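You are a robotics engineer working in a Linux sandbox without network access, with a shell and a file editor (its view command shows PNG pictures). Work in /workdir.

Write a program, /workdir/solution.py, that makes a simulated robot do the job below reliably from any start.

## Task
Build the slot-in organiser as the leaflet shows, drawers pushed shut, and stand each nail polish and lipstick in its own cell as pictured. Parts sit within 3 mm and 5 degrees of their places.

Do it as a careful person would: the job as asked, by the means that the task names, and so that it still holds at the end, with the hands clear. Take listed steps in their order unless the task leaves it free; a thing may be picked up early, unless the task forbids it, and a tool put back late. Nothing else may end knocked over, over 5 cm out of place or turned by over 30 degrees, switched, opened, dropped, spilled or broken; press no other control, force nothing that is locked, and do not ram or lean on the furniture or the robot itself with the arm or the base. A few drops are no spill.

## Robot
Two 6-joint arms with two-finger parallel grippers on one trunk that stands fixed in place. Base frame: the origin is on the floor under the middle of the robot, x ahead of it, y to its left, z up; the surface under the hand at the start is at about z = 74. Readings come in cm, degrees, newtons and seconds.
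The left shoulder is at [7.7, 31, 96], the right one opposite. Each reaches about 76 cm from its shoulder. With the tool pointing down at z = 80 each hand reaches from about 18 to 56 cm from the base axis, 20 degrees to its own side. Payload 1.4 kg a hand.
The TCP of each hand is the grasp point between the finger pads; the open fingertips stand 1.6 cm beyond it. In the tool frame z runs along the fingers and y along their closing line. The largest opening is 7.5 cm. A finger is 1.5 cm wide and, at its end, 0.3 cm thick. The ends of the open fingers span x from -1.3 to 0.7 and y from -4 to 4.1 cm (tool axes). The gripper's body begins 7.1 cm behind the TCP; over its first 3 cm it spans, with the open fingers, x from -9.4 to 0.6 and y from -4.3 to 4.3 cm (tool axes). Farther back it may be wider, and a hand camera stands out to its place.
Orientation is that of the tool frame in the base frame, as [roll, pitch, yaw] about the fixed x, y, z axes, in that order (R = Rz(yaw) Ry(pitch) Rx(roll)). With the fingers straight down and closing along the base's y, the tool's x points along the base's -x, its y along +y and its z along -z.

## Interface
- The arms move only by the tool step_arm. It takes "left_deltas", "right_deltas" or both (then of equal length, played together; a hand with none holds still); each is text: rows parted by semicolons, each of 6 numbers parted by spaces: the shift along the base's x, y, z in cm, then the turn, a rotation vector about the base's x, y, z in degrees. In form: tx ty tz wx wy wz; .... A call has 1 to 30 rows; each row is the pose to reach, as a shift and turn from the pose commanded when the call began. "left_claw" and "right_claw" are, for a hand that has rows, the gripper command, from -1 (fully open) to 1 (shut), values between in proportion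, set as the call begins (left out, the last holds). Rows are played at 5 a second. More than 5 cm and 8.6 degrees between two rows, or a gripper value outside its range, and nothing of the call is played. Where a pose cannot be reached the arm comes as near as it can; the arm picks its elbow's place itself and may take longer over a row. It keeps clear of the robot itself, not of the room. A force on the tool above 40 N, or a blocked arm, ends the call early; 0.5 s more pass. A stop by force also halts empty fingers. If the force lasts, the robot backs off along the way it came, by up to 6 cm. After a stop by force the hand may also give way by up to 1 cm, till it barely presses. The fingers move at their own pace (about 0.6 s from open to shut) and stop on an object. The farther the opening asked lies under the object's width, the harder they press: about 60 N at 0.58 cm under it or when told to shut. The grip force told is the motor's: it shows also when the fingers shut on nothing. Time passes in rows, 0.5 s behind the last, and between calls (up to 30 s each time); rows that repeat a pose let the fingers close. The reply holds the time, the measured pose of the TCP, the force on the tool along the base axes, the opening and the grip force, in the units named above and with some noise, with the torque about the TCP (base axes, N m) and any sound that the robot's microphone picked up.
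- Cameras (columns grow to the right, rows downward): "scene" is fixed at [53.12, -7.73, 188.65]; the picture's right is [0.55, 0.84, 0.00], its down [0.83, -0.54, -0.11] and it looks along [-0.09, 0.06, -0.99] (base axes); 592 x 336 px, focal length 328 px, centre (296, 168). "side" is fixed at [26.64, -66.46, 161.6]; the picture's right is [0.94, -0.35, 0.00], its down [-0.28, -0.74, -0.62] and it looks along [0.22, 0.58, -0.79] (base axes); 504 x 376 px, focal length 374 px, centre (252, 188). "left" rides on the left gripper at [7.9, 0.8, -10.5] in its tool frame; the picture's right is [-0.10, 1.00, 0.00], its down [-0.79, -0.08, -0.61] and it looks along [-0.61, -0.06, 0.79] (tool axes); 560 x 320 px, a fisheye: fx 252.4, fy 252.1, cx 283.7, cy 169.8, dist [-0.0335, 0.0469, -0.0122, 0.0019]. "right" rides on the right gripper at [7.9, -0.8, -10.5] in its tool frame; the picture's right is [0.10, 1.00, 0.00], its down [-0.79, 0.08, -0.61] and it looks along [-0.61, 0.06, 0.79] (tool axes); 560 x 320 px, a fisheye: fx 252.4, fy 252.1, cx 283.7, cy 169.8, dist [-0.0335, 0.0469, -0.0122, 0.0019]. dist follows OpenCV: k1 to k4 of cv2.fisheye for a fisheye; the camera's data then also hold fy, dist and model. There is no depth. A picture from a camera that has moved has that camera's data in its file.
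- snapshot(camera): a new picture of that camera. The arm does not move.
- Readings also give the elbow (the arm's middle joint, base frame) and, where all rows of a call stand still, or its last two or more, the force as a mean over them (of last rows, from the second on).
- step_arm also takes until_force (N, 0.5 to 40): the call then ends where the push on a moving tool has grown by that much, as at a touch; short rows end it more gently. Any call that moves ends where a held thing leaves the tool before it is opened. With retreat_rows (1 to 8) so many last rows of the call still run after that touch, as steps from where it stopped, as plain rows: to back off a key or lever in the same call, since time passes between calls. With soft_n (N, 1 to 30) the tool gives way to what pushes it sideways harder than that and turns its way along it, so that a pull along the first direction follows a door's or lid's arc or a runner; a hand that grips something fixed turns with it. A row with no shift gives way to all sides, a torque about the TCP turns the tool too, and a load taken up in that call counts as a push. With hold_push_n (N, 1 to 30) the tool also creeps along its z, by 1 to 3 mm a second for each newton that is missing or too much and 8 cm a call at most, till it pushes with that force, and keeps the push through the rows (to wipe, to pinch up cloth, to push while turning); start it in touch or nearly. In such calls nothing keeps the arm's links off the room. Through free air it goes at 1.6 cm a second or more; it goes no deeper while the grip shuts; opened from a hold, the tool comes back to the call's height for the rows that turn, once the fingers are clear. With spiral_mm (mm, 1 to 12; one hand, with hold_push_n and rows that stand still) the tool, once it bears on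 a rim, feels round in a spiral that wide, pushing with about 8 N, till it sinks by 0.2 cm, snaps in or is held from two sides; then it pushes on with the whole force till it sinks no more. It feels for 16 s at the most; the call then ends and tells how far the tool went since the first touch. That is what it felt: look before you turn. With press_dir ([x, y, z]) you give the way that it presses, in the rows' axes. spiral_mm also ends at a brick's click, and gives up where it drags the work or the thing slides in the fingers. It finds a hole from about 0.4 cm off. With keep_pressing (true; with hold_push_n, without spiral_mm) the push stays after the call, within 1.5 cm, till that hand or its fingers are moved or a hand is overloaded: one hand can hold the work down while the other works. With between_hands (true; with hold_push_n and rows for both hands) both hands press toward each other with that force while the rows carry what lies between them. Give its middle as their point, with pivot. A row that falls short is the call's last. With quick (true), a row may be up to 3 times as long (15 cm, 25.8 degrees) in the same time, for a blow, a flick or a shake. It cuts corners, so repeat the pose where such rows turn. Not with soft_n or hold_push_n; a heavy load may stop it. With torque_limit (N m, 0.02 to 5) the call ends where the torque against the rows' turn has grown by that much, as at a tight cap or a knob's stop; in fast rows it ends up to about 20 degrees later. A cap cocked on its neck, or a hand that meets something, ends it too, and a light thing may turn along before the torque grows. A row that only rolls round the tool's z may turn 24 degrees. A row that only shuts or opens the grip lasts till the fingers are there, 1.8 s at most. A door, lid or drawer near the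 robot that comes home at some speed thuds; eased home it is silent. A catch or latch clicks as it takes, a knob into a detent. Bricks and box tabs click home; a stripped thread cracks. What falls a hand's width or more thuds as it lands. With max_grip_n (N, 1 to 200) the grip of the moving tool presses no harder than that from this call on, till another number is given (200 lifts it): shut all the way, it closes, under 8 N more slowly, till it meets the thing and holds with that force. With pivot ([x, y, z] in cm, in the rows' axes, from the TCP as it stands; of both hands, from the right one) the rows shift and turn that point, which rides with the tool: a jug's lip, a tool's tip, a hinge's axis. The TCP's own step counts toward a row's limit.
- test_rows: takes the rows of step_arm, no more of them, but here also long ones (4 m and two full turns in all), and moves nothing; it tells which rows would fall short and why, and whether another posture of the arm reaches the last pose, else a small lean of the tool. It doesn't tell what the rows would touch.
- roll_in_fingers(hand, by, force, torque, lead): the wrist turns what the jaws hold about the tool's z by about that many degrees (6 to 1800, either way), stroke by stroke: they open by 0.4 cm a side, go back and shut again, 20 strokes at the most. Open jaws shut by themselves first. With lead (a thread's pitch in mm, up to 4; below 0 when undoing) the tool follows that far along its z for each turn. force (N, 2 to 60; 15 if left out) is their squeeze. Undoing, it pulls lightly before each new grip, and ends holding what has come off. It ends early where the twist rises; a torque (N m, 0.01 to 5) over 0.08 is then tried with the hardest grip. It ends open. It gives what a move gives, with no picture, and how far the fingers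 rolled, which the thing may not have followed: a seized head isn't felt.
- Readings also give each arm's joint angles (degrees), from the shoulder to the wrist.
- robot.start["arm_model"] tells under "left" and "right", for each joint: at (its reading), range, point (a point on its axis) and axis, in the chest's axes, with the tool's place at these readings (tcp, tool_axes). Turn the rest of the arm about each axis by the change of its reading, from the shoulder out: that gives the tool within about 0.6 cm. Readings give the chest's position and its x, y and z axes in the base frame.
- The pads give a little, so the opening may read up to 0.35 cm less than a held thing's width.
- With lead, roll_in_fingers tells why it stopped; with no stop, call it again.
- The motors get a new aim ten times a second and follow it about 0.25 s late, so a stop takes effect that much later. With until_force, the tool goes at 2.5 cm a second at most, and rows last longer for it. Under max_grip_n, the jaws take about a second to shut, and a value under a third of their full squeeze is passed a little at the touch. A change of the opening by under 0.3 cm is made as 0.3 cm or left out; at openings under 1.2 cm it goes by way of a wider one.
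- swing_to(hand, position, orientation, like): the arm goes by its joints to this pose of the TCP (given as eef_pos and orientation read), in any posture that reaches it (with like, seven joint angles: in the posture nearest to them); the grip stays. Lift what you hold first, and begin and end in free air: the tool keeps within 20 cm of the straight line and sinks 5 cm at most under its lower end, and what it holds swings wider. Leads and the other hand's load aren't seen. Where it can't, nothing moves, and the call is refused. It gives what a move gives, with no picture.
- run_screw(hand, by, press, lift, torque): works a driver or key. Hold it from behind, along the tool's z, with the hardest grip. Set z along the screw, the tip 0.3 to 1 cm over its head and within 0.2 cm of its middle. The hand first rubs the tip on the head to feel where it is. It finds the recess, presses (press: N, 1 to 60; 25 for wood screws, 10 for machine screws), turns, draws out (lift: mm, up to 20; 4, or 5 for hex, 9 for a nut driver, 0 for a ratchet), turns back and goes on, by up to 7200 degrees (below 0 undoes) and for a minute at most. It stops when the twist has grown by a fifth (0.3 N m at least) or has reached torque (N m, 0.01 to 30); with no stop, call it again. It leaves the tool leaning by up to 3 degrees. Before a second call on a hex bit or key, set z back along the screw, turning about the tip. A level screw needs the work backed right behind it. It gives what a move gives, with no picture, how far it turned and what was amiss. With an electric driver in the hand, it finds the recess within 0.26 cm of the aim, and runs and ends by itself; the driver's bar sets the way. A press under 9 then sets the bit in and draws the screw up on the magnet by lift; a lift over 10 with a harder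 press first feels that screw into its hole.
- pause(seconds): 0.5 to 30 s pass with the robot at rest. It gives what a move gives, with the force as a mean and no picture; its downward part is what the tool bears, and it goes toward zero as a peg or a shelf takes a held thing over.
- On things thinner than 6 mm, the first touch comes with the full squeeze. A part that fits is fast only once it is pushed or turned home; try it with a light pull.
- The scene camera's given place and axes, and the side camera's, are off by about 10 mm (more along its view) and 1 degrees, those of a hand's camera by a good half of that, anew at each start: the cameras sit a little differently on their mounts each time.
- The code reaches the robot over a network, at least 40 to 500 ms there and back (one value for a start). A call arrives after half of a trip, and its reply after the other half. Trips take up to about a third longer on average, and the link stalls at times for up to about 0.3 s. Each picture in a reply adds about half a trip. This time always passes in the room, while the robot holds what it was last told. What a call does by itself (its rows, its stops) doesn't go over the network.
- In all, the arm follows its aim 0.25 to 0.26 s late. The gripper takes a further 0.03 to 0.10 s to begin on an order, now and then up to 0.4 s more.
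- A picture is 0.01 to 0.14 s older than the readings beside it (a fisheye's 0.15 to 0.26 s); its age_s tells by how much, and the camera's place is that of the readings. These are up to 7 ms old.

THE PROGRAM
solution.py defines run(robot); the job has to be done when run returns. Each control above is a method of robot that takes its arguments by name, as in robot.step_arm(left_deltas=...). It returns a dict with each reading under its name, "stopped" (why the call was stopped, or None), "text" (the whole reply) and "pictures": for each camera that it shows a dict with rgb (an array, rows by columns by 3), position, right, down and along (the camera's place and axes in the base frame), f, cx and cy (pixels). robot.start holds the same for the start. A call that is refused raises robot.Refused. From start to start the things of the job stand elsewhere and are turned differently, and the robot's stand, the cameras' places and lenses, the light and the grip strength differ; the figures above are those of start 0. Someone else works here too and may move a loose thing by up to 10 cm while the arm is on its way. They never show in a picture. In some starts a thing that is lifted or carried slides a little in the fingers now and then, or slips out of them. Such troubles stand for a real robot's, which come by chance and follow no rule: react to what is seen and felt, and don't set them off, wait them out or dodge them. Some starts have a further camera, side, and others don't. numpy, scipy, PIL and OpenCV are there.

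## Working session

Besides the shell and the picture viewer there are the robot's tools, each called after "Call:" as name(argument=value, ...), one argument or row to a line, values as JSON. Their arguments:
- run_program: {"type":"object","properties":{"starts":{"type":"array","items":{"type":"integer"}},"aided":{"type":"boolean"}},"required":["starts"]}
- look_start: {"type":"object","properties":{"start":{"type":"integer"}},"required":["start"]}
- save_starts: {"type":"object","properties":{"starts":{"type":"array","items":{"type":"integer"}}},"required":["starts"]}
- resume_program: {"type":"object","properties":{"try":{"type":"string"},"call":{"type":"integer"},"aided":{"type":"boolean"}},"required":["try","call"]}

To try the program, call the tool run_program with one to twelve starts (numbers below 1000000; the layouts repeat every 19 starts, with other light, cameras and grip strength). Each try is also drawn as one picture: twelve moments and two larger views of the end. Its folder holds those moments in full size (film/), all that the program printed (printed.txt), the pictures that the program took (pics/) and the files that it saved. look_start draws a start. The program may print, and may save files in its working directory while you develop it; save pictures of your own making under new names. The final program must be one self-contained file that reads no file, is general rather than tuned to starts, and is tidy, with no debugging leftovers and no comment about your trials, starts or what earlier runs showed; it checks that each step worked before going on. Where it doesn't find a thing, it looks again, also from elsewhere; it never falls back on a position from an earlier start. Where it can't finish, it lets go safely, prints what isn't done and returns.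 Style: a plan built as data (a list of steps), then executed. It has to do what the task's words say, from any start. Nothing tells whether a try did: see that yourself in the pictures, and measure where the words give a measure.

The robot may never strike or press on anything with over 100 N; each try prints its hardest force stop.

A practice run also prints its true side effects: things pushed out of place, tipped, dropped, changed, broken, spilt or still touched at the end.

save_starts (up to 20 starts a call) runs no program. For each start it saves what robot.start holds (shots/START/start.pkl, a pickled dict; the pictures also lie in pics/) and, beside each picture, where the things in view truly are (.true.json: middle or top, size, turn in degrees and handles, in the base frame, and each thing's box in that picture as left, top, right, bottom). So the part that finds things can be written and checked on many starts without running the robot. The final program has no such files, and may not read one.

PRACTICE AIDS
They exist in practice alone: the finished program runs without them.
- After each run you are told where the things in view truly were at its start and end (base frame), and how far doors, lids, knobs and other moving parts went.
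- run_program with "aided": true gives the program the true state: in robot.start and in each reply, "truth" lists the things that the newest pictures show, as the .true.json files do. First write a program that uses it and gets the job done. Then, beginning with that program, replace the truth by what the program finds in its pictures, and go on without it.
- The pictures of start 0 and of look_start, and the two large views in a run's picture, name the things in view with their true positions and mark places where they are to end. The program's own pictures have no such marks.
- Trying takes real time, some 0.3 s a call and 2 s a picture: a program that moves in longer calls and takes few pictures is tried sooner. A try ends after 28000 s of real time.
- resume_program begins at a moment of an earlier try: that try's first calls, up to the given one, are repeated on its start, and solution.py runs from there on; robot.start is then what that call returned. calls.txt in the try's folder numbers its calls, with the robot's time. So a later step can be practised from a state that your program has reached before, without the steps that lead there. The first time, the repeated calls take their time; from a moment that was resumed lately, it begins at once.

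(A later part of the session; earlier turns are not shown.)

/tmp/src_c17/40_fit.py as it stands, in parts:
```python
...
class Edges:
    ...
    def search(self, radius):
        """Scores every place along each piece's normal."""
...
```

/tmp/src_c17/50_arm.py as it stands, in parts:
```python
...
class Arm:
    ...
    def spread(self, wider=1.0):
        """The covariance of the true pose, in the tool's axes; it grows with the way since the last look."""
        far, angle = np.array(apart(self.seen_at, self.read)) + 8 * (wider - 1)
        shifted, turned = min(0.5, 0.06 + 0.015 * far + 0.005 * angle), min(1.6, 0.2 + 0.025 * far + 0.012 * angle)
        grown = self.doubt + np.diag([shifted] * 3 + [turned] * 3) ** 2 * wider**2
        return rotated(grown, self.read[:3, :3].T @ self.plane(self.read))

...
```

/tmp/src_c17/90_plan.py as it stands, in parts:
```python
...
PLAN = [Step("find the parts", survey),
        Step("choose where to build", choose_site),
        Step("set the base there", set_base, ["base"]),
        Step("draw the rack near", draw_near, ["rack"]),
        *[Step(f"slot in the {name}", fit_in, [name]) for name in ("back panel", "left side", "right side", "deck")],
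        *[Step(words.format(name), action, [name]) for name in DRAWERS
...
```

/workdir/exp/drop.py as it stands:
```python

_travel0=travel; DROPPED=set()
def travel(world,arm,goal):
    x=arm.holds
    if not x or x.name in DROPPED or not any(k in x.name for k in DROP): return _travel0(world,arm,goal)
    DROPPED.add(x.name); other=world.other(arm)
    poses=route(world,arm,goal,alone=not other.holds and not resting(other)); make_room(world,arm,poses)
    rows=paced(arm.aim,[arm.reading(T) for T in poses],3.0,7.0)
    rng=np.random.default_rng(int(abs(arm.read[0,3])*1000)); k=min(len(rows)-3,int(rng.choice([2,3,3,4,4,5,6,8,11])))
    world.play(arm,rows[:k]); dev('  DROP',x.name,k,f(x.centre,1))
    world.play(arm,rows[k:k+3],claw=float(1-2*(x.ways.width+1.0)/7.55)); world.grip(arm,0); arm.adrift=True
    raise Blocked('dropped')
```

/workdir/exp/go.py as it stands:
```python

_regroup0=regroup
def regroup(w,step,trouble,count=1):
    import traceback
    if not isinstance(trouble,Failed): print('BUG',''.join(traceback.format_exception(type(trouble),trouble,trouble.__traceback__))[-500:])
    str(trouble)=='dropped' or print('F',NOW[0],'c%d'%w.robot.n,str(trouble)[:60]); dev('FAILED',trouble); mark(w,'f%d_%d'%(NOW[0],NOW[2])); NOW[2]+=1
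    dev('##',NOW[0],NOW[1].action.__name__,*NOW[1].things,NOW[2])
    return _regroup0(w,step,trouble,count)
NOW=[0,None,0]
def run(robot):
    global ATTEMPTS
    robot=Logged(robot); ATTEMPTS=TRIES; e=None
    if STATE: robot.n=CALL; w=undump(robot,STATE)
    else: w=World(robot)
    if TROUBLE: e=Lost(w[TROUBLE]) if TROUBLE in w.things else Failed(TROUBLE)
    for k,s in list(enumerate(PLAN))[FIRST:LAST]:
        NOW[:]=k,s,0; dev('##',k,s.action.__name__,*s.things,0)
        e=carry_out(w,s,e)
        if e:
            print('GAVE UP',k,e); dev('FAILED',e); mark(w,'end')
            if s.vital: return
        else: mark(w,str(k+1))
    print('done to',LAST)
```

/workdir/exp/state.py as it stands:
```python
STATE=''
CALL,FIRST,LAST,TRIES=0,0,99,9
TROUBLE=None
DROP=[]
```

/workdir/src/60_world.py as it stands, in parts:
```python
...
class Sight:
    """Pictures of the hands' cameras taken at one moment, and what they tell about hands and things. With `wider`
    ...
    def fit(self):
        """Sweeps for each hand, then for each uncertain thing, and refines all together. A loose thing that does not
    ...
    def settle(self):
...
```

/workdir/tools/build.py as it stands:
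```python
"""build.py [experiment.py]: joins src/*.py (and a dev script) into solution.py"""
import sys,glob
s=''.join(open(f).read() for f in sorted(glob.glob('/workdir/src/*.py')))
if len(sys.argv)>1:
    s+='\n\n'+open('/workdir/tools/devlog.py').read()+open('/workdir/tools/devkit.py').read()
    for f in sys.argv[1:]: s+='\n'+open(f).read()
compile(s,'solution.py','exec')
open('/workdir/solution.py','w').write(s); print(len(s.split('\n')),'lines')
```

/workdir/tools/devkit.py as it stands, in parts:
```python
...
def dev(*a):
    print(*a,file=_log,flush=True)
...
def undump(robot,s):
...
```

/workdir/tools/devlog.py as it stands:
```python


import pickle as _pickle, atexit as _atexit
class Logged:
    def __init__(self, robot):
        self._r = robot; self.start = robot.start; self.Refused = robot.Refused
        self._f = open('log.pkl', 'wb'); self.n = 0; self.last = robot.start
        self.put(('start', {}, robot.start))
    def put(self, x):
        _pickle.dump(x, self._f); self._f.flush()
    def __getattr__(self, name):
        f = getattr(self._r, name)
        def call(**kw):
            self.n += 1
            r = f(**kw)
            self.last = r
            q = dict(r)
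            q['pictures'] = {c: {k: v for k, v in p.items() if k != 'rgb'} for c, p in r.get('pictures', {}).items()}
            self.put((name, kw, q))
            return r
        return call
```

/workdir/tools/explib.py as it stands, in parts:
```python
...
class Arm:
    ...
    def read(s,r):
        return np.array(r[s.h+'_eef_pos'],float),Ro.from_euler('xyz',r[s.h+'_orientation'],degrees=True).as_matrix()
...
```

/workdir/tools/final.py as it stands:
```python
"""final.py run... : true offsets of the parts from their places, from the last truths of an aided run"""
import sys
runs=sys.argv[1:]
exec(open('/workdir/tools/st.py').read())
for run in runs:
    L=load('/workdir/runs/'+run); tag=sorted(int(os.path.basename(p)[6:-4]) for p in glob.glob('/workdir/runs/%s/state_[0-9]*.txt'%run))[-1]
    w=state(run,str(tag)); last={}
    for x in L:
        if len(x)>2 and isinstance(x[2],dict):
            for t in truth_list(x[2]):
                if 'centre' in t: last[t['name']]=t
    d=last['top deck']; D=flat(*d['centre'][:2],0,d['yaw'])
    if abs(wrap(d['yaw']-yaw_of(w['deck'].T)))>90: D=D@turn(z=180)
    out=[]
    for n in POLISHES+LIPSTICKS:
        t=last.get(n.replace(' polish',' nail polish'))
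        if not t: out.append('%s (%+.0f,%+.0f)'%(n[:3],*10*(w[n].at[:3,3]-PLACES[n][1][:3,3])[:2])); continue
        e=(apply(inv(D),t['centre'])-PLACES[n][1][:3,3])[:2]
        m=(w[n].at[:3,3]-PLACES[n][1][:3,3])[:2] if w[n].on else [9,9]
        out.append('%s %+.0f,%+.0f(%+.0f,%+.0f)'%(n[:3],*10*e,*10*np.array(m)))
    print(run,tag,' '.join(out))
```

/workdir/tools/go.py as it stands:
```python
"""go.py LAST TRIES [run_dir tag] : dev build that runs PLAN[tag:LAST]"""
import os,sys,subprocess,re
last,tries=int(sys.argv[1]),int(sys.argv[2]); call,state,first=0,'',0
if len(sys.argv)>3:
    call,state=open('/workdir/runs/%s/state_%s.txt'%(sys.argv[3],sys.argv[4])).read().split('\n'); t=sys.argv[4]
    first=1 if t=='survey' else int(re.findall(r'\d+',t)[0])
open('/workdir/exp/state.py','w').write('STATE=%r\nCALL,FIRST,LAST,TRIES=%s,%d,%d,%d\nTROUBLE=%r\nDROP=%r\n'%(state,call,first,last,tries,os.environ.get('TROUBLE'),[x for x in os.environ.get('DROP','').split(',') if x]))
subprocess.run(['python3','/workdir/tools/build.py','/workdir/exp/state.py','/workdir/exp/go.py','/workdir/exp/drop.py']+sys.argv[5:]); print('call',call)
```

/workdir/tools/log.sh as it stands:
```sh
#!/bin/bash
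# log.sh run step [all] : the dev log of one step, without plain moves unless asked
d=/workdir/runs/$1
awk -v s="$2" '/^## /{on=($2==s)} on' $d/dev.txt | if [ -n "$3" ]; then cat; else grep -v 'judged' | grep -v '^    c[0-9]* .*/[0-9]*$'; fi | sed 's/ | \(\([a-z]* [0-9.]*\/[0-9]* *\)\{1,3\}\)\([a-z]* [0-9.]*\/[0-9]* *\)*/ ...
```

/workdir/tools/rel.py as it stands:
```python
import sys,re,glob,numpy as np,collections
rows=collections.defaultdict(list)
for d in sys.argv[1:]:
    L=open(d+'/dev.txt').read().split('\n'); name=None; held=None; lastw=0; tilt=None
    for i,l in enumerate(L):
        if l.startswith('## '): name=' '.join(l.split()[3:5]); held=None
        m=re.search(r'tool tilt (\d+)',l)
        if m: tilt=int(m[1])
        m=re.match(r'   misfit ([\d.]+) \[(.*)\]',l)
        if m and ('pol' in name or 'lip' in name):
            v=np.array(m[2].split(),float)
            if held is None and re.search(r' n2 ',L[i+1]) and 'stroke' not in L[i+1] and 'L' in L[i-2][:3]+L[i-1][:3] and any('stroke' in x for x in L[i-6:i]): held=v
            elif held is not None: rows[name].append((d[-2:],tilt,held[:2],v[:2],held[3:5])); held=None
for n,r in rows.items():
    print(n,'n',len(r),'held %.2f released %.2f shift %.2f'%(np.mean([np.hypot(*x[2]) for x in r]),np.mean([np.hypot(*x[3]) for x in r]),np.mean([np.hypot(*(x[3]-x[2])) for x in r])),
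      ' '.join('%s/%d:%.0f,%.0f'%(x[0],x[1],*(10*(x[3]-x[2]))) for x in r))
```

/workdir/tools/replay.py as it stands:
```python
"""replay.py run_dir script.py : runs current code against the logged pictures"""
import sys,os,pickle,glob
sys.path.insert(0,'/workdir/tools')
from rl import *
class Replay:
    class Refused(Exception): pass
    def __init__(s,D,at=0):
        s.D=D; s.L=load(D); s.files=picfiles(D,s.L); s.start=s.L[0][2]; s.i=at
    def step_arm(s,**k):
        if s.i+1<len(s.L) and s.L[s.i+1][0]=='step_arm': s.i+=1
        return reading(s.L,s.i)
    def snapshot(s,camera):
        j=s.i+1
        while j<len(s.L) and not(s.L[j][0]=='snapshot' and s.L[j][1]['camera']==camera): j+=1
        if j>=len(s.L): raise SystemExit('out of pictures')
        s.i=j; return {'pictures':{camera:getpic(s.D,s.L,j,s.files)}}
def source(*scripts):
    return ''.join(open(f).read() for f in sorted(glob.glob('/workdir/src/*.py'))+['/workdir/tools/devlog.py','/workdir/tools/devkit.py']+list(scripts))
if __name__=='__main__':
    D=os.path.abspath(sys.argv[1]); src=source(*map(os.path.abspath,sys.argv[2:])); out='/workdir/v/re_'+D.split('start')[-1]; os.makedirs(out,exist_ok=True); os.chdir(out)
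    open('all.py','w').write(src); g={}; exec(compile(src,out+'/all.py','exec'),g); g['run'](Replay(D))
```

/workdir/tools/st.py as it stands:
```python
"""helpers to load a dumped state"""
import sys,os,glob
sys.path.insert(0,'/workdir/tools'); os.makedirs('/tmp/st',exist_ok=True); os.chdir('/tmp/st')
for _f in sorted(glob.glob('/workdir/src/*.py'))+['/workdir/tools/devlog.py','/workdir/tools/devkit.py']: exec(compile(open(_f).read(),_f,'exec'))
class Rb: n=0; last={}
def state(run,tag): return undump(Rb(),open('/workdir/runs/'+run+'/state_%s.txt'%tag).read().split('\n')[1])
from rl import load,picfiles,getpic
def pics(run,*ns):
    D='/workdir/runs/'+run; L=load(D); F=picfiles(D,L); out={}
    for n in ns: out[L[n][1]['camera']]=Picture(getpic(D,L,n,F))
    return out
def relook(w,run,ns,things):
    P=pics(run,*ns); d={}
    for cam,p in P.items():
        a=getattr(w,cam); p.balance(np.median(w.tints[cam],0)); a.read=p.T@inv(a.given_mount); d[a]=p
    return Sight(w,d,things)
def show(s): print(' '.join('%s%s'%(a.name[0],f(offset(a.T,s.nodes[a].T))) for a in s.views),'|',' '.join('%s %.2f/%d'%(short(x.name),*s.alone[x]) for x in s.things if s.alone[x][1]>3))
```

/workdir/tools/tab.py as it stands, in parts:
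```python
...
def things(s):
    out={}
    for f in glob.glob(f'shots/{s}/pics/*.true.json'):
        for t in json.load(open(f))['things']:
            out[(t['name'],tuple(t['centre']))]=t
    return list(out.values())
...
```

View /tmp/b.png

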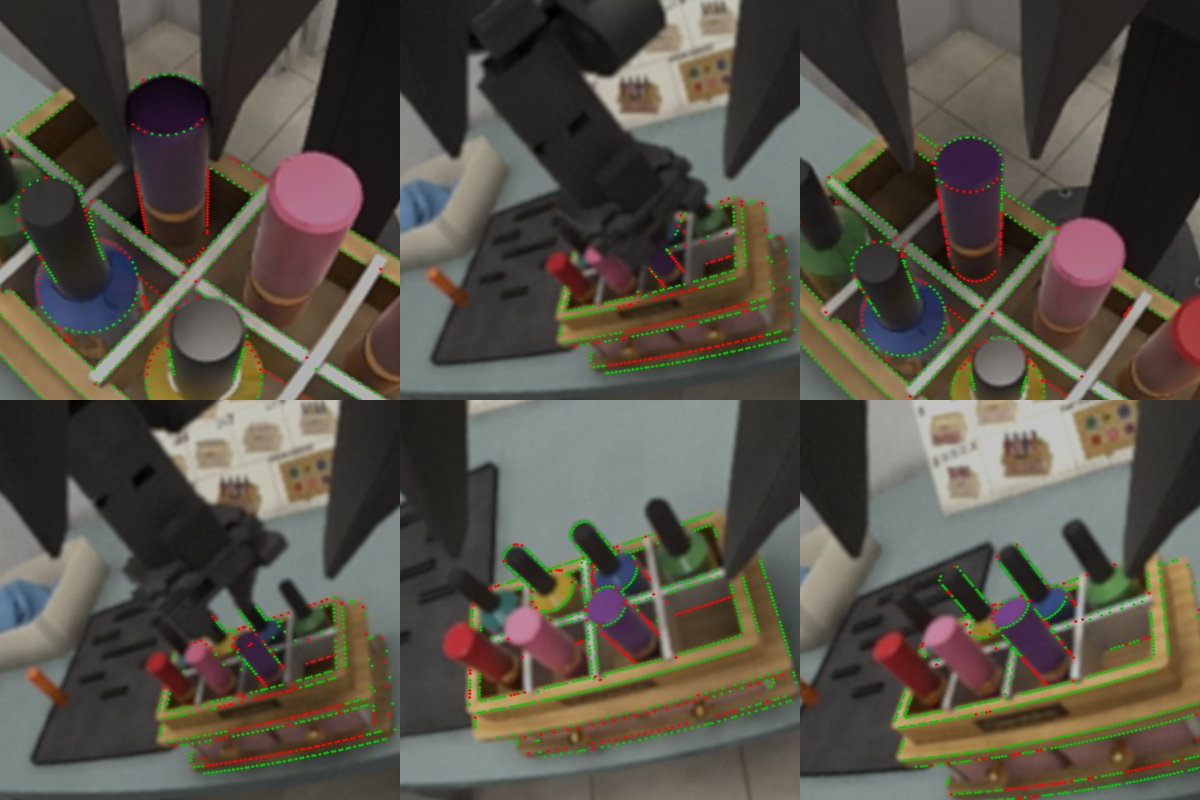

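```bash
cd /workdir; python3 tools/go.py 99 9 runs/044_start81 3; (timeout 570 python3 tools/mock.py st/{0,1,2,3,4,5,6,7,8}/s.txt > /tmp/m1.txt 2>&1 & timeout 570 python3 tools/mock.py st/{9,10,11,12,13,14,15,16,17,18}/s.txt > /tmp/m2.txt 2>&1; wait); cut -c1-150 /tmp/m1.txt /tmp/m2.txt
```

```text
0 calls 297 pics 199 t 973 cpu 31 1:site(40,0|-90) pull 7.5 | 3:l:redlip l:rac
1 calls 300 pics 197 t 1008 cpu 31 1:site(40,-8|-105) pull 0.0 | 2:l:purlip r:bas r:yelpol
2 calls 309 pics 203 t 1017 cpu 30 1:site(44,2|-90) pull 12.0 | 3:l:redlip l:oralip l:rac
3 calls 280 pics 189 t 949 cpu 30 1:site(40,-6|-105) pull 0.0
4 calls 310 pics 203 t 1037 cpu 33 1:site(42,0|-90) pull 13.5 | 2:r:secdra r:bas | 3:l:oralip l:rac
5 calls 305 pics 202 t 1020 cpu 37 1:site(40,0|-90) pull 7.5 | 2:r:bas r:bas | 8:r:firdra r:firdra
6 calls 333 pics 214 t 1090 cpu 43 1:site(42,0|-90) pull 13.5 | 2:r:secdra r:bas l:pinlip r:bas r:oralip | 3:l:redlip l:rac
7 calls 311 pics 203 t 1036 cpu 33 1:site(48,-12|-135) pull 15.0 | 2:r:yelpol r:bas | 3:r:oralip l:rac
8 calls 290 pics 193 t 958 cpu 37 1:site(39,-6|-105) pull 0.0 | 2:r:bas r:oralip
9 calls 317 pics 207 t 1046 cpu 35 1:site(40,4|-90) pull 7.5 | 2:l:secdra r:bas | 3:l:pinlip l:purlip l:rac
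10 calls 307 pics 203 t 1021 cpu 32 1:site(42,4|-90) pull 12.0 | 7:r:firdra r:secdra r:dec
11 calls 339 pics 215 t 1106 cpu 36 1:site(40,-16|-135) pull 15.0 | 2:r:firdra r:bas r:pinlip r:purlip | 3:r:oralip l:rac | 8:r:firdra r:firdra
12 calls 318 pics 207 t 1052 cpu 34 1:site(44,2|-90) pull 13.5 | 2:r:secdra r:bas | 3:l:pinlip l:rac | 16:l:purlip l:rac
13 calls 348 pics 219 t 1148 cpu 35 1:site(48,-12|-135) pull 15.0 | 2:r:yelpol r:blupol r:bas r:pinlip r:purlip | 3:l:oralip l:rac | 7:r:secdra r:dec
14 calls 319 pics 207 t 1051 cpu 37 1:site(39,-4|-90) pull 9.0 | 3:l:redlip l:pinlip l:rac | 8:r:firdra r:firdra
15 calls 341 pics 215 t 1142 cpu 43 1:site(40,-16|-135) pull 15.0 | 2:r:secdra r:bas r:pinlip | 3:l:purlip r:oralip l:rac | 8:r:firdra r:firdra
16 calls 328 pics 211 t 1073 cpu 42 1:site(40,-4|-90) pull 7.5 | 2:r:yelpol l:purlip r:bas | 3:l:redlip r:oralip l:rac
17 calls 309 pics 203 t 1025 cpu 38 1:site(40,2|-90) pull 7.5 | 2:l:yelpol r:bas | 3:l:oralip l:rac
18 calls 316 pics 206 t 1056 cpu 46 1:site(42,-2|-90) pull 15.0 | 2:r:bas r:bas | 3:l:redlip l:oralip l:racTraceback (most recent call last):
  File "/workdir/tools/go.py", line 5, in <module>
    call,state=open('/workdir/runs/%s/state_%s.txt'%(sys.argv[3],sys.argv[4])).read().split('\n'); t=sys.argv[4]
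               ~~~~^^^^^^^^^^^^^^^^^^^^^^^^^^^^^^^^^^^^^^^^^^^^^^^^^^^^^^^^^^^
FileNotFoundError: [Errno 2] No such file or directory: '/workdir/runs/runs/044_start81/state_3.txt'
```

```bash
cd /workdir; python3 tools/go.py 99 9 044_start81 3
```

```text
3459 lines
call 59
```

Call:
resume_program(
  try="044_start81",
  call=59,
  aided=true,
)

```text
start 81: the program ran to its end; ended at 1911 s after 832 calls; force stops 0; side effects: none; picture: runs/045_start81/film.png
truly, at the start (base frame, cm): organiser base middle [52.6, -8.7, 75.0], turned 80.0 degrees; back panel middle [63.7, 26.5, 77.5], turned -90.0 degrees; side panel middle [59.3, 32.8, 77.5], turned -90.0 degrees; side panel middle [59.3, 20.2, 77.5], turned -90.0 degrees; small drawer middle [49.2, -33.0, 76.7], turned -93.0 degrees; small drawer middle [49.2, -44.5, 76.7], turned 8.0 degrees; top deck middle [61.6, -39.7, 76.2], turned -93.0 degrees; long divider middle [54.9, 26.5, 76.0], turned -90.0 degrees; short divider middle [50.7, 32.5, 76.0], turned -90.0 degrees; short divider middle [50.7, 20.5, 76.0], turned -90.0 degrees; short divider middle [46.5, 26.5, 76.0], turned -90.0 degrees; teal nail polish middle [35.5, -29.2, 78.0], turned 152.0 degrees; yellow nail polish middle [40.7, -29.8, 78.5], turned -93.0 degrees; blue nail polish middle [40.0, -48.8, 78.5], turned -153.0 degrees; green nail polish middle [40.4, -35.6, 78.5], turned -93.0 degrees; red lipstick middle [37.9, 31.9, 78.2], turned -134.0 degrees
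truly, at the end (base frame, cm): organiser base middle [39.3, 0.0, 75.0], turned -89.0 degrees; back panel middle [43.0, 0.1, 77.8], turned 91.0 degrees; side panel middle [39.2, 8.9, 77.8], turned 1.0 degrees; side panel middle [39.6, -8.9, 77.8], turned 1.0 degrees; small drawer middle [37.7, 4.4, 77.8], turned -89.0 degrees; small drawer middle [37.9, -4.3, 77.8], turned -89.0 degrees; top deck middle [39.3, 0.1, 81.9], turned -89.0 degrees; long divider middle [39.3, 0.1, 82.7], turned -89.0 degrees; short divider middle [39.2, 4.5, 82.7], turned -179.0 degrees; short divider middle [39.4, -4.3, 82.7], turned 1.0 degrees; short divider middle [39.3, 0.1, 82.7], turned 1.0 degrees; teal nail polish middle [41.2, 6.9, 85.2], turned -131.0 degrees; yellow nail polish middle [41.3, 2.6, 85.2], turned 59.0 degrees; blue nail polish middle [41.3, -1.9, 85.2], turned -32.0 degrees; green nail polish middle [41.6, -6.4, 85.2], turned 119.0 degrees; red lipstick middle [37.2, 6.5, 84.9], turned 168.0 degrees
F 19 c501 the deck is not where it was
F 19 c508 the deck is not where it was
F 22 c628 the deck is not where it was
F 23 c761 the purple lipstick does not sit in its place
F 23 c817 the purple lipstick did not go home
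done to 99
```

```bash
cd /workdir; python3 tools/rel.py runs/045_start81; python3 tools/final.py 045_start81; bash tools/log.sh 045_start81 19 | grep -B3 FAILED | cut -c1-180; grep -n "SEIZE\|HAND_OVER\|^## 2[23]\|FAILED" runs/045_start81/dev.txt | tail -22 | cut -c1-100; grep "stroke spot" runs/045_start81/dev.txt | grep "want \[0.00 0.00 0.00\]" | tail -24 | cut -c16-34 | tr '\n' ' '
```

```text
teal polish n 1 held 0.09 released 0.18 shift 0.12 81/25:1,0
yellow polish n 1 held 0.13 released 0.23 shift 0.10 81/20:1,-0
blue polish n 1 held 0.02 released 0.18 shift 0.16 81/15:2,0
green polish n 1 held 0.15 released 0.15 shift 0.01 81/5:0,0
red lipstick n 1 held 0.08 released 0.06 shift 0.04 81/10:-0,0
pink lipstick n 1 held 0.14 released 0.20 shift 0.08 81/5:-0,1
purple lipstick n 2 held 0.14 released 0.28 shift 0.37 81/57:7,0 81/10:-0,1
orange lipstick n 1 held 0.05 released 0.06 shift 0.02 81/20:-0,-0
045_start81 26 tea -2,-0(-2,+0) yel -3,-0(-2,+0) blu -2,-1(-2,-1) gre -0,+1(-1,+1) red +1,+1(+1,+0) pin (-1,+1) pur (-0,-1) ora (-1,-0)
     truth blupol err[0.30 -0.31 -0.04] yaw 92.5/-31 tilt 1.6/1 dec err[0.40 -0.30 0.02] yaw -88.6/-89 tilt 0.3/0
  L501w 0.8s r[0.22 0.29 -0.26 -2.4 0.5 -0.9] l[0.19 -0.05 -0.63 0.6 0.6 0.5] | blupol 0.77/94 dec 0.18/267 londiv 0.01/51 grip[-0.17 0.03 0.07 0.5 0.4 -0.0]
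     truth blupol err[-0.07 -0.45 0.11] yaw 93.0/-31 tilt 1.6/1 dec err[1.17 -0.36 0.01] yaw -87.5/-89 tilt 0.3/0
FAILED the deck is not where it was
--
     truth blupol err[0.17 0.16 -0.07] yaw 92.7/-31 tilt 2.7/1 dec err[0.23 0.13 0.01] yaw -88.6/-89 tilt 0.2/0
  L508w 0.8s r[-0.20 0.00 0.17 -7.4 1.0 -0.9] l[0.45 0.23 -0.04 1.1 -0.2 1.0] | blupol 0.75/97 dec 0.37/198 londiv 0.38/56 grip[-0.01 -0.05 0.13 -0.9 -1.1 0.0]
     truth blupol err[-0.00 0.02 0.00] yaw 94.8/-31 tilt 6.6/1 dec err[0.08 -0.13 0.00] yaw -89.7/-89 tilt 0.2/0
FAILED the deck is not where it was
581:  SEIZE right ways 0 cost 2.7 [0.0 0.0 5.8] tool tilt 20
625:  SEIZE right ways 0 cost 2.1 [0.0 0.0 5.8] tool tilt 15
642:FAILED the deck is not where it was
658:FAILED the deck is not where it was
710:  SEIZE right ways 0 cost 1.7 [0.0 0.0 5.8] tool tilt 5
763:  SEIZE left ways 0 cost 1.8 [0.0 0.0 5.2] tool tilt 10
799:## 22 fit_in pink lipstick 0
800:  SEIZE left ways 0 cost 2.2 [0.0 0.0 5.2] tool tilt 5
832:FAILED the deck is not where it was
834:## 22 fit_in pink lipstick 1
898:## 23 fit_in purple lipstick 0
899:  SEIZE left ways 1 cost 6.8 [0.3 0.0 5.6] tool tilt 60
912:  HAND_OVER
918:  SEIZE right ways 1 cost 0.0 [-0.6 0.0 1.4] tool tilt 39
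930:  HAND_OVER
937:  SEIZE left ways 0 cost 2.4 [0.0 0.0 5.2] tool tilt 57
1050:FAILED the purple lipstick does not sit in its place
1052:## 23 fit_in purple lipstick 1
1055:  SEIZE left ways 0 cost 3.1 [0.0 0.0 5.2] tool tilt 10
1131:FAILED the purple lipstick did not go home
1133:## 23 fit_in purple lipstick 2
1181:  SEIZE left ways 0 cost 3.2 [0.0 0.0 5.2] tool tilt 20
[0.05 -0.03 -0.07]  [0.03 0.05 -0.01] w [0.04 0.07 -0.05] w [0.04 0.04 -0.00] w [0.09 0.05 -0.02] w [0.06 0.09 0.02] wa [-0.12 -0.07 -0.09] [0.05 0.12 -0.00] w [-0.21 -0.33 -0.28] [-0.14 -0.22 -0.21] [-0.13 -0.22 -0.20] [0.02 -0.33 -0.13]  [-0.00 -0.10 0.01]  [0.04 -0.10 -0.21]  [0.09 0.01 -0.05] w [0.01 0.01 -0.06] w [0.06 0.02 -0.03] w [0.01 0.01 -0.05] w [0.02 0.02 0.02] wa [0.04 -0.02 -0.05]  [0.17 0.01 0.01] wa [-0.02 -0.11 -0.02] [-0.07 -0.02 0.00]  [-0.05 0.01 -0.02]  
```

```bash
cd /workdir; sed -n 626,672p runs/045_start81/dev.txt | grep -v truth | cut -c1-175; sed -n 824,832p runs/045_start81/dev.txt | grep -v truth| cut -c1-175
```

```text
    c490 t1127 r n23 at[38.9 -48.0 88.8] off[0.10 0.07 0.03 0.0 -0.3 0.2] F[1 -0 -0] w2.64/0
  L491 0.1s r[-0.06 0.46 0.11 -0.0 -0.2 0.1] | blupol 0.98/50 tra 0.90/55 grepol 0.97/59
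    c492 t1129 r n2 at[38.9 -48.1 88.8] off[0.07 -0.01 0.04 0.0 -0.3 0.1] F[1 -0 1] w3.63/0
    c493 t1132 r n9 at[39.0 -48.6 85.0] off[0.02 0.03 0.05 0.0 -0.0 0.1] F[0 -0 1] w3.63/0
  L494 0.1s r[-0.05 0.02 0.01 -0.0 -0.0 0.0] | blupol 0.98/67 tra 0.89/57 grepol 0.95/83
    c495 t1136 r n10 at[39.6 -49.0 81.9] off[-0.09 0.01 -0.07 0.0 -0.1 0.1] F[-0 -0 0] w3.63/0
    c496 t1137 r n4 at[39.6 -49.0 81.9] off[-0.03 0.02 -0.05 -0.1 -0.3 0.2] F[0 -0 0] w1.43/58
    c497 t1140 r n8 at[39.4 -48.9 83.5] off[-0.18 0.11 -0.19 0.1 0.4 -0.0] F[-0 -1 -1] w1.43/58
    c498 t1145 r n23 at[41.2 -2.4 97.5] off[-0.07 -0.05 -0.43 -0.2 0.5 -0.2] F[-0 0 -1] w1.43/58
    c499 t1148 l n10 at[33.3 11.3 104.5] off[0.03 -0.01 -0.12 0.2 0.2 0.2] F[0 -1 -0] w7.47/0
  L501 0.4s r[0.15 -0.08 -0.05 -2.5 0.3 -0.2] l[0.23 0.07 0.01 -0.1 0.0 0.1] | blupol 0.78/96 dec 0.43/234 londiv 0.40/56 middiv 0.86/45 yelpol 0.85/36 bas 0.43/3  grip[-0.19 
  L501w 0.8s r[0.22 0.29 -0.26 -2.4 0.5 -0.9] l[0.19 -0.05 -0.63 0.6 0.6 0.5] | blupol 0.77/94 dec 0.18/267 londiv 0.01/51 middiv 0.78/44 yelpol 0.30/52 bas 0.62/4  grip[-0.17
FAILED the deck is not where it was
== f19_0 call 501 cpu 44
## 19 fit_in blue polish 1
    c502 t1156 l n20 at[35.3 11.3 90.9] off[-0.04 -0.03 0.00 0.2 -0.5 -0.0] F[-0 1 0] w7.47/0
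  find base 1.06 [39.2 1.1 74.0] yaw 93 tilt 0
  L503 0.3s l[-0.10 -0.57 -0.47 -0.9 1.1 -0.9] | bas 0.94/56 dec 0.92/170 londiv 0.90/46 lefdiv 0.86/24 rigdiv 0.59/8 middiv 0.72/10 teapol 0.92/48 yelpol 0.96/43
  L503 0.3s l[0.02 -0.40 -0.57 -0.7 1.1 -1.0] | bas 0.94/56 dec 0.92/170 londiv 0.90/46 lefdiv 0.86/24 rigdiv 0.59/8 middiv 0.72/10 teapol 0.92/48 yelpol 0.96/43
    c504 t1163 l n18 at[20.9 42.5 103.1] off[-0.03 -0.07 0.05 -0.0 -0.1 -0.7] F[0 -1 0] w7.47/0
    c505 t1165 r n4 at[40.7 -1.4 97.8] off[-0.09 0.02 -0.10 0.2 0.3 0.0] F[-1 -1 -1] w1.43/58
    c506 t1170 l n21 at[32.9 12.0 104.8] off[0.03 0.07 0.06 0.0 -0.2 -0.1] F[0 0 -0] w7.47/0
  L508 0.3s r[-0.23 0.08 0.19 -2.4 0.1 -0.0] l[0.62 0.08 -0.15 0.1 -0.3 0.3] | blupol 0.78/97 dec 0.46/231 londiv 0.40/51 middiv 0.89/48 yelpol 0.67/51 bas 0.32/4  grip[-0.02 
  L508w 0.8s r[-0.20 0.00 0.17 -7.4 1.0 -0.9] l[0.45 0.23 -0.04 1.1 -0.2 1.0] | blupol 0.75/97 dec 0.37/198 londiv 0.38/56 middiv 0.81/48 yelpol 0.63/61 bas 0.47/4  grip[-0.01
FAILED the deck is not where it was
== f19_1 call 508 cpu 47
## 19 fit_in blue polish 2
    c509 t1178 l n20 at[34.8 12.2 90.5] off[-0.08 0.01 -0.12 0.1 0.3 0.1] F[-1 0 -0] w7.47/0
  find base 1.19 [39.2 1.0 74.0] yaw 92 tilt 0
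  L510 0.3s l[-0.03 -0.27 -0.29 -0.5 0.6 -0.5] | bas 0.86/56 dec 0.91/181 londiv 0.89/38 lefdiv 0.87/20 rigdiv 0.63/6 middiv 0.73/8 teapol 0.92/46 yelpol 0.96/36
  L510 0.3s l[0.01 -0.20 -0.30 -0.3 0.7 -0.6] | bas 0.86/56 dec 0.91/181 londiv 0.89/38 lefdiv 0.87/20 rigdiv 0.63/6 middiv 0.73/8 teapol 0.92/46 yelpol 0.96/36
    c511 t1184 l n18 at[21.0 42.6 103.2] off[0.07 0.03 0.08 -0.0 -0.0 -0.7] F[1 -0 -0] w7.47/0
    c512 t1186 r n4 at[40.7 -1.3 97.7] off[-0.02 -0.03 -0.11 -0.0 0.2 0.1] F[-0 -0 -1] w1.43/58
    c513 t1190 l n19 at[28.2 9.1 102.4] off[0.11 -0.01 0.18 0.1 -0.5 0.4] F[0 1 -0] w7.47/0
  L515 0.4s r[-0.37 0.22 -0.01 -0.0 -0.1 -0.6] l[0.04 0.71 0.57 1.0 0.6 -0.8] | blupol 0.80/103 dec 0.87/367 londiv 0.89/47 middiv 0.93/52 yelpol 0.72/48 bas 0.76/48  grip[0.0
    c516 t1196 r n15 at[41.1 -2.1 92.3] off[0.04 0.06 -0.13 -0.2 -0.0 0.3] F[1 0 -0] w1.43/58
   stroke spot [0.04 0.04 -0.00] want [0.00 0.00 0.00] rot [0.0 0.1 -0.1] want [0.0 0.0 0.0]
    c624 t1400 l n3 at[37.0 -0.1 88.5] off[0.05 0.00 0.02 0.3 0.1 -0.1] F[-1 1 1] w2.11/58
  L626 0.6s l[-0.36 -0.54 0.02 -0.0 -0.1 -0.0] r[-0.15 -0.37 0.09 0.4 -0.1 0.1] | pinlip 0.47/49 dec 0.49/363 middiv 0.46/38 londiv 0.05/106 blupol 0.35/83 yelpol 0.34/75 bas 
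  L626w 0.7s l[-0.66 -0.89 -0.22 0.7 -0.1 -0.6] r[0.40 0.60 -0.12 -0.5 -0.1 -0.3] | pinlip 0.48/57 dec 0.13/331 middiv 0.19/60 londiv 0.00/81 blupol 0.07/81 yelpol 0.06/64 bas
    c627 t1404 l n3 at[37.0 -0.1 88.5] off[0.10 -0.05 -0.02 0.1 -0.1 -0.2] F[0 2 -0] w2.11/58
    c628 t1407 l n12 at[37.1 -0.1 92.2] off[0.05 -0.01 -0.05 0.1 0.1 0.0] F[1 0 -0] w2.11/58
FAILED the deck is not where it was
```

View /workdir/runs/045_start81/L0501.jpg

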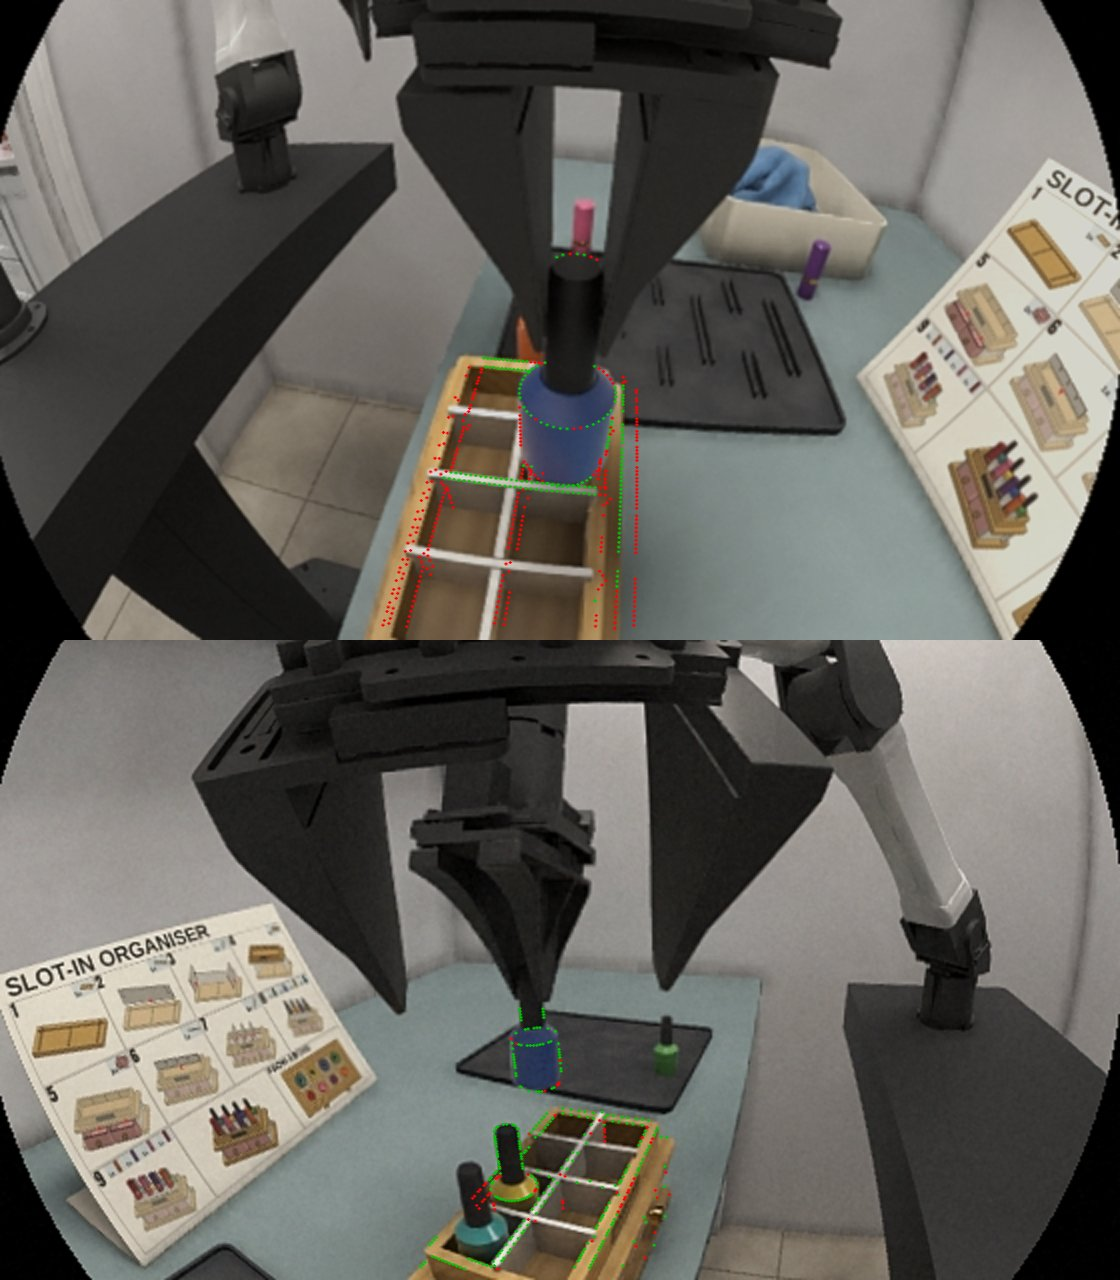

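```bash
cd /workdir; cat > tools/atlook.py <<'E'
"""at_look(run, tag, n): replays a step from its state up to look n; gives world, pictures, things"""
exec(open('/workdir/tools/st.py').read())
from replay import Replay
import re
class Stop(BaseException): pass
class Rp(Replay):
    n=property(lambda s:s.i+s.off); last=property(lambda s:s.L[s.i][2])
def at_look(run,tag,n):
    global sighting
    R=Rp('/workdir/runs/'+run); first=int(re.search(r'^ +[Lc](\d+) ',open(R.D+'/dev.txt').read(),re.M)[1]); R.off=first-1 if first>8 else 0
    c,s=open(R.D+'/state_%s.txt'%tag).read().split('\n'); R.i=int(c)-R.off; w=undump(R,s); s0=sighting; got=[]
    def hook(world,pictures,things):
        if R.n>=n: got.extend([world,pictures,things]); raise Stop
        return s0(world,pictures,things)
    sighting=hook; st=PLAN[int(tag.strip('f').split('_')[0])]
    try: st.action(w,*map(w.things.get,st.things))
    except Stop: pass
    finally: sighting=s0
    print('stopped at',R.n); return got
E
cat > /tmp/d.py <<'E'
exec(open('/workdir/tools/atlook.py').read())
import pickle
for tag,n in (('22',626),('19',501)):
    w,P,th=at_look('045_start81',tag,n)
    show(Sight(w,P,th).settle()); show(Sight(w,P,th).fit())
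    for a in P:
        s=Sight(w,{a:P[a]},th); s.fit(); show(s)
        print(a.name,np.sqrt(np.diag(a.spread())))
E
python3 /tmp/d.py 2>&1 | cut -c1-200
```

```text
stopped at 626
l[0.10 -0.03 0.05 0.1 -0.1 -0.1] r[0.06 0.03 -0.03 0.1 -0.0 0.0] | pinlip 0.51/54 dec 0.91/393 middiv 0.89/29 londiv 0.94/114 blupol 0.87/84 yelpol 0.93/68 bas 0.45/27
l[0.10 -0.03 0.05 0.1 -0.1 -0.1] r[0.06 0.03 -0.02 0.1 -0.0 0.0] | pinlip 0.52/54 dec 0.91/392 middiv 0.89/29 londiv 0.93/114 blupol 0.87/84 yelpol 0.94/68 bas 0.45/27
l[0.05 -0.01 0.05 0.1 -0.1 -0.0] | pinlip 0.52/44 dec 0.95/274 middiv 0.98/24 londiv 0.96/106 blupol 0.83/65 yelpol 0.96/58
left [0.2  0.2  0.13 0.41 0.41 0.61]
r[0.01 -0.00 0.01 0.0 -0.0 -0.0] | pinlip 0.53/9 dec 0.78/122 middiv 0.47/4 londiv 0.58/8 blupol 0.98/19 yelpol 0.84/9 bas 0.48/27
right [0.21 0.27 0.17 0.47 0.38 0.49]
stopped at 501
r[0.28 -0.07 -0.20 0.1 -0.1 -0.0] l[0.18 0.11 -0.07 0.0 0.2 -0.2] | blupol 0.82/96 dec 0.87/250 londiv 0.94/67 middiv 0.95/44 yelpol 0.88/36 bas 0.51/4
r[0.15 -0.08 -0.05 -2.5 0.3 -0.2] l[0.23 0.07 0.01 -0.1 0.0 0.1] | blupol 0.78/96 dec 0.43/234 londiv 0.40/56 middiv 0.86/45 yelpol 0.85/36 bas 0.43/3
r[0.07 -0.09 -0.16 0.0 -0.1 -0.1] | blupol 0.65/68 dec 0.85/152 londiv 0.96/42 middiv 1.00/38 yelpol 0.07/5
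right [0.5  0.51 0.5  1.61 1.61 1.62]
l[0.24 0.08 -0.03 -0.1 0.1 -0.1] | blupol 0.96/29 dec 0.85/84 londiv 0.92/25 middiv 0.64/5 yelpol 0.96/32 bas 0.52/4
left [0.28 0.28 0.27 0.68 0.67 0.68]
```

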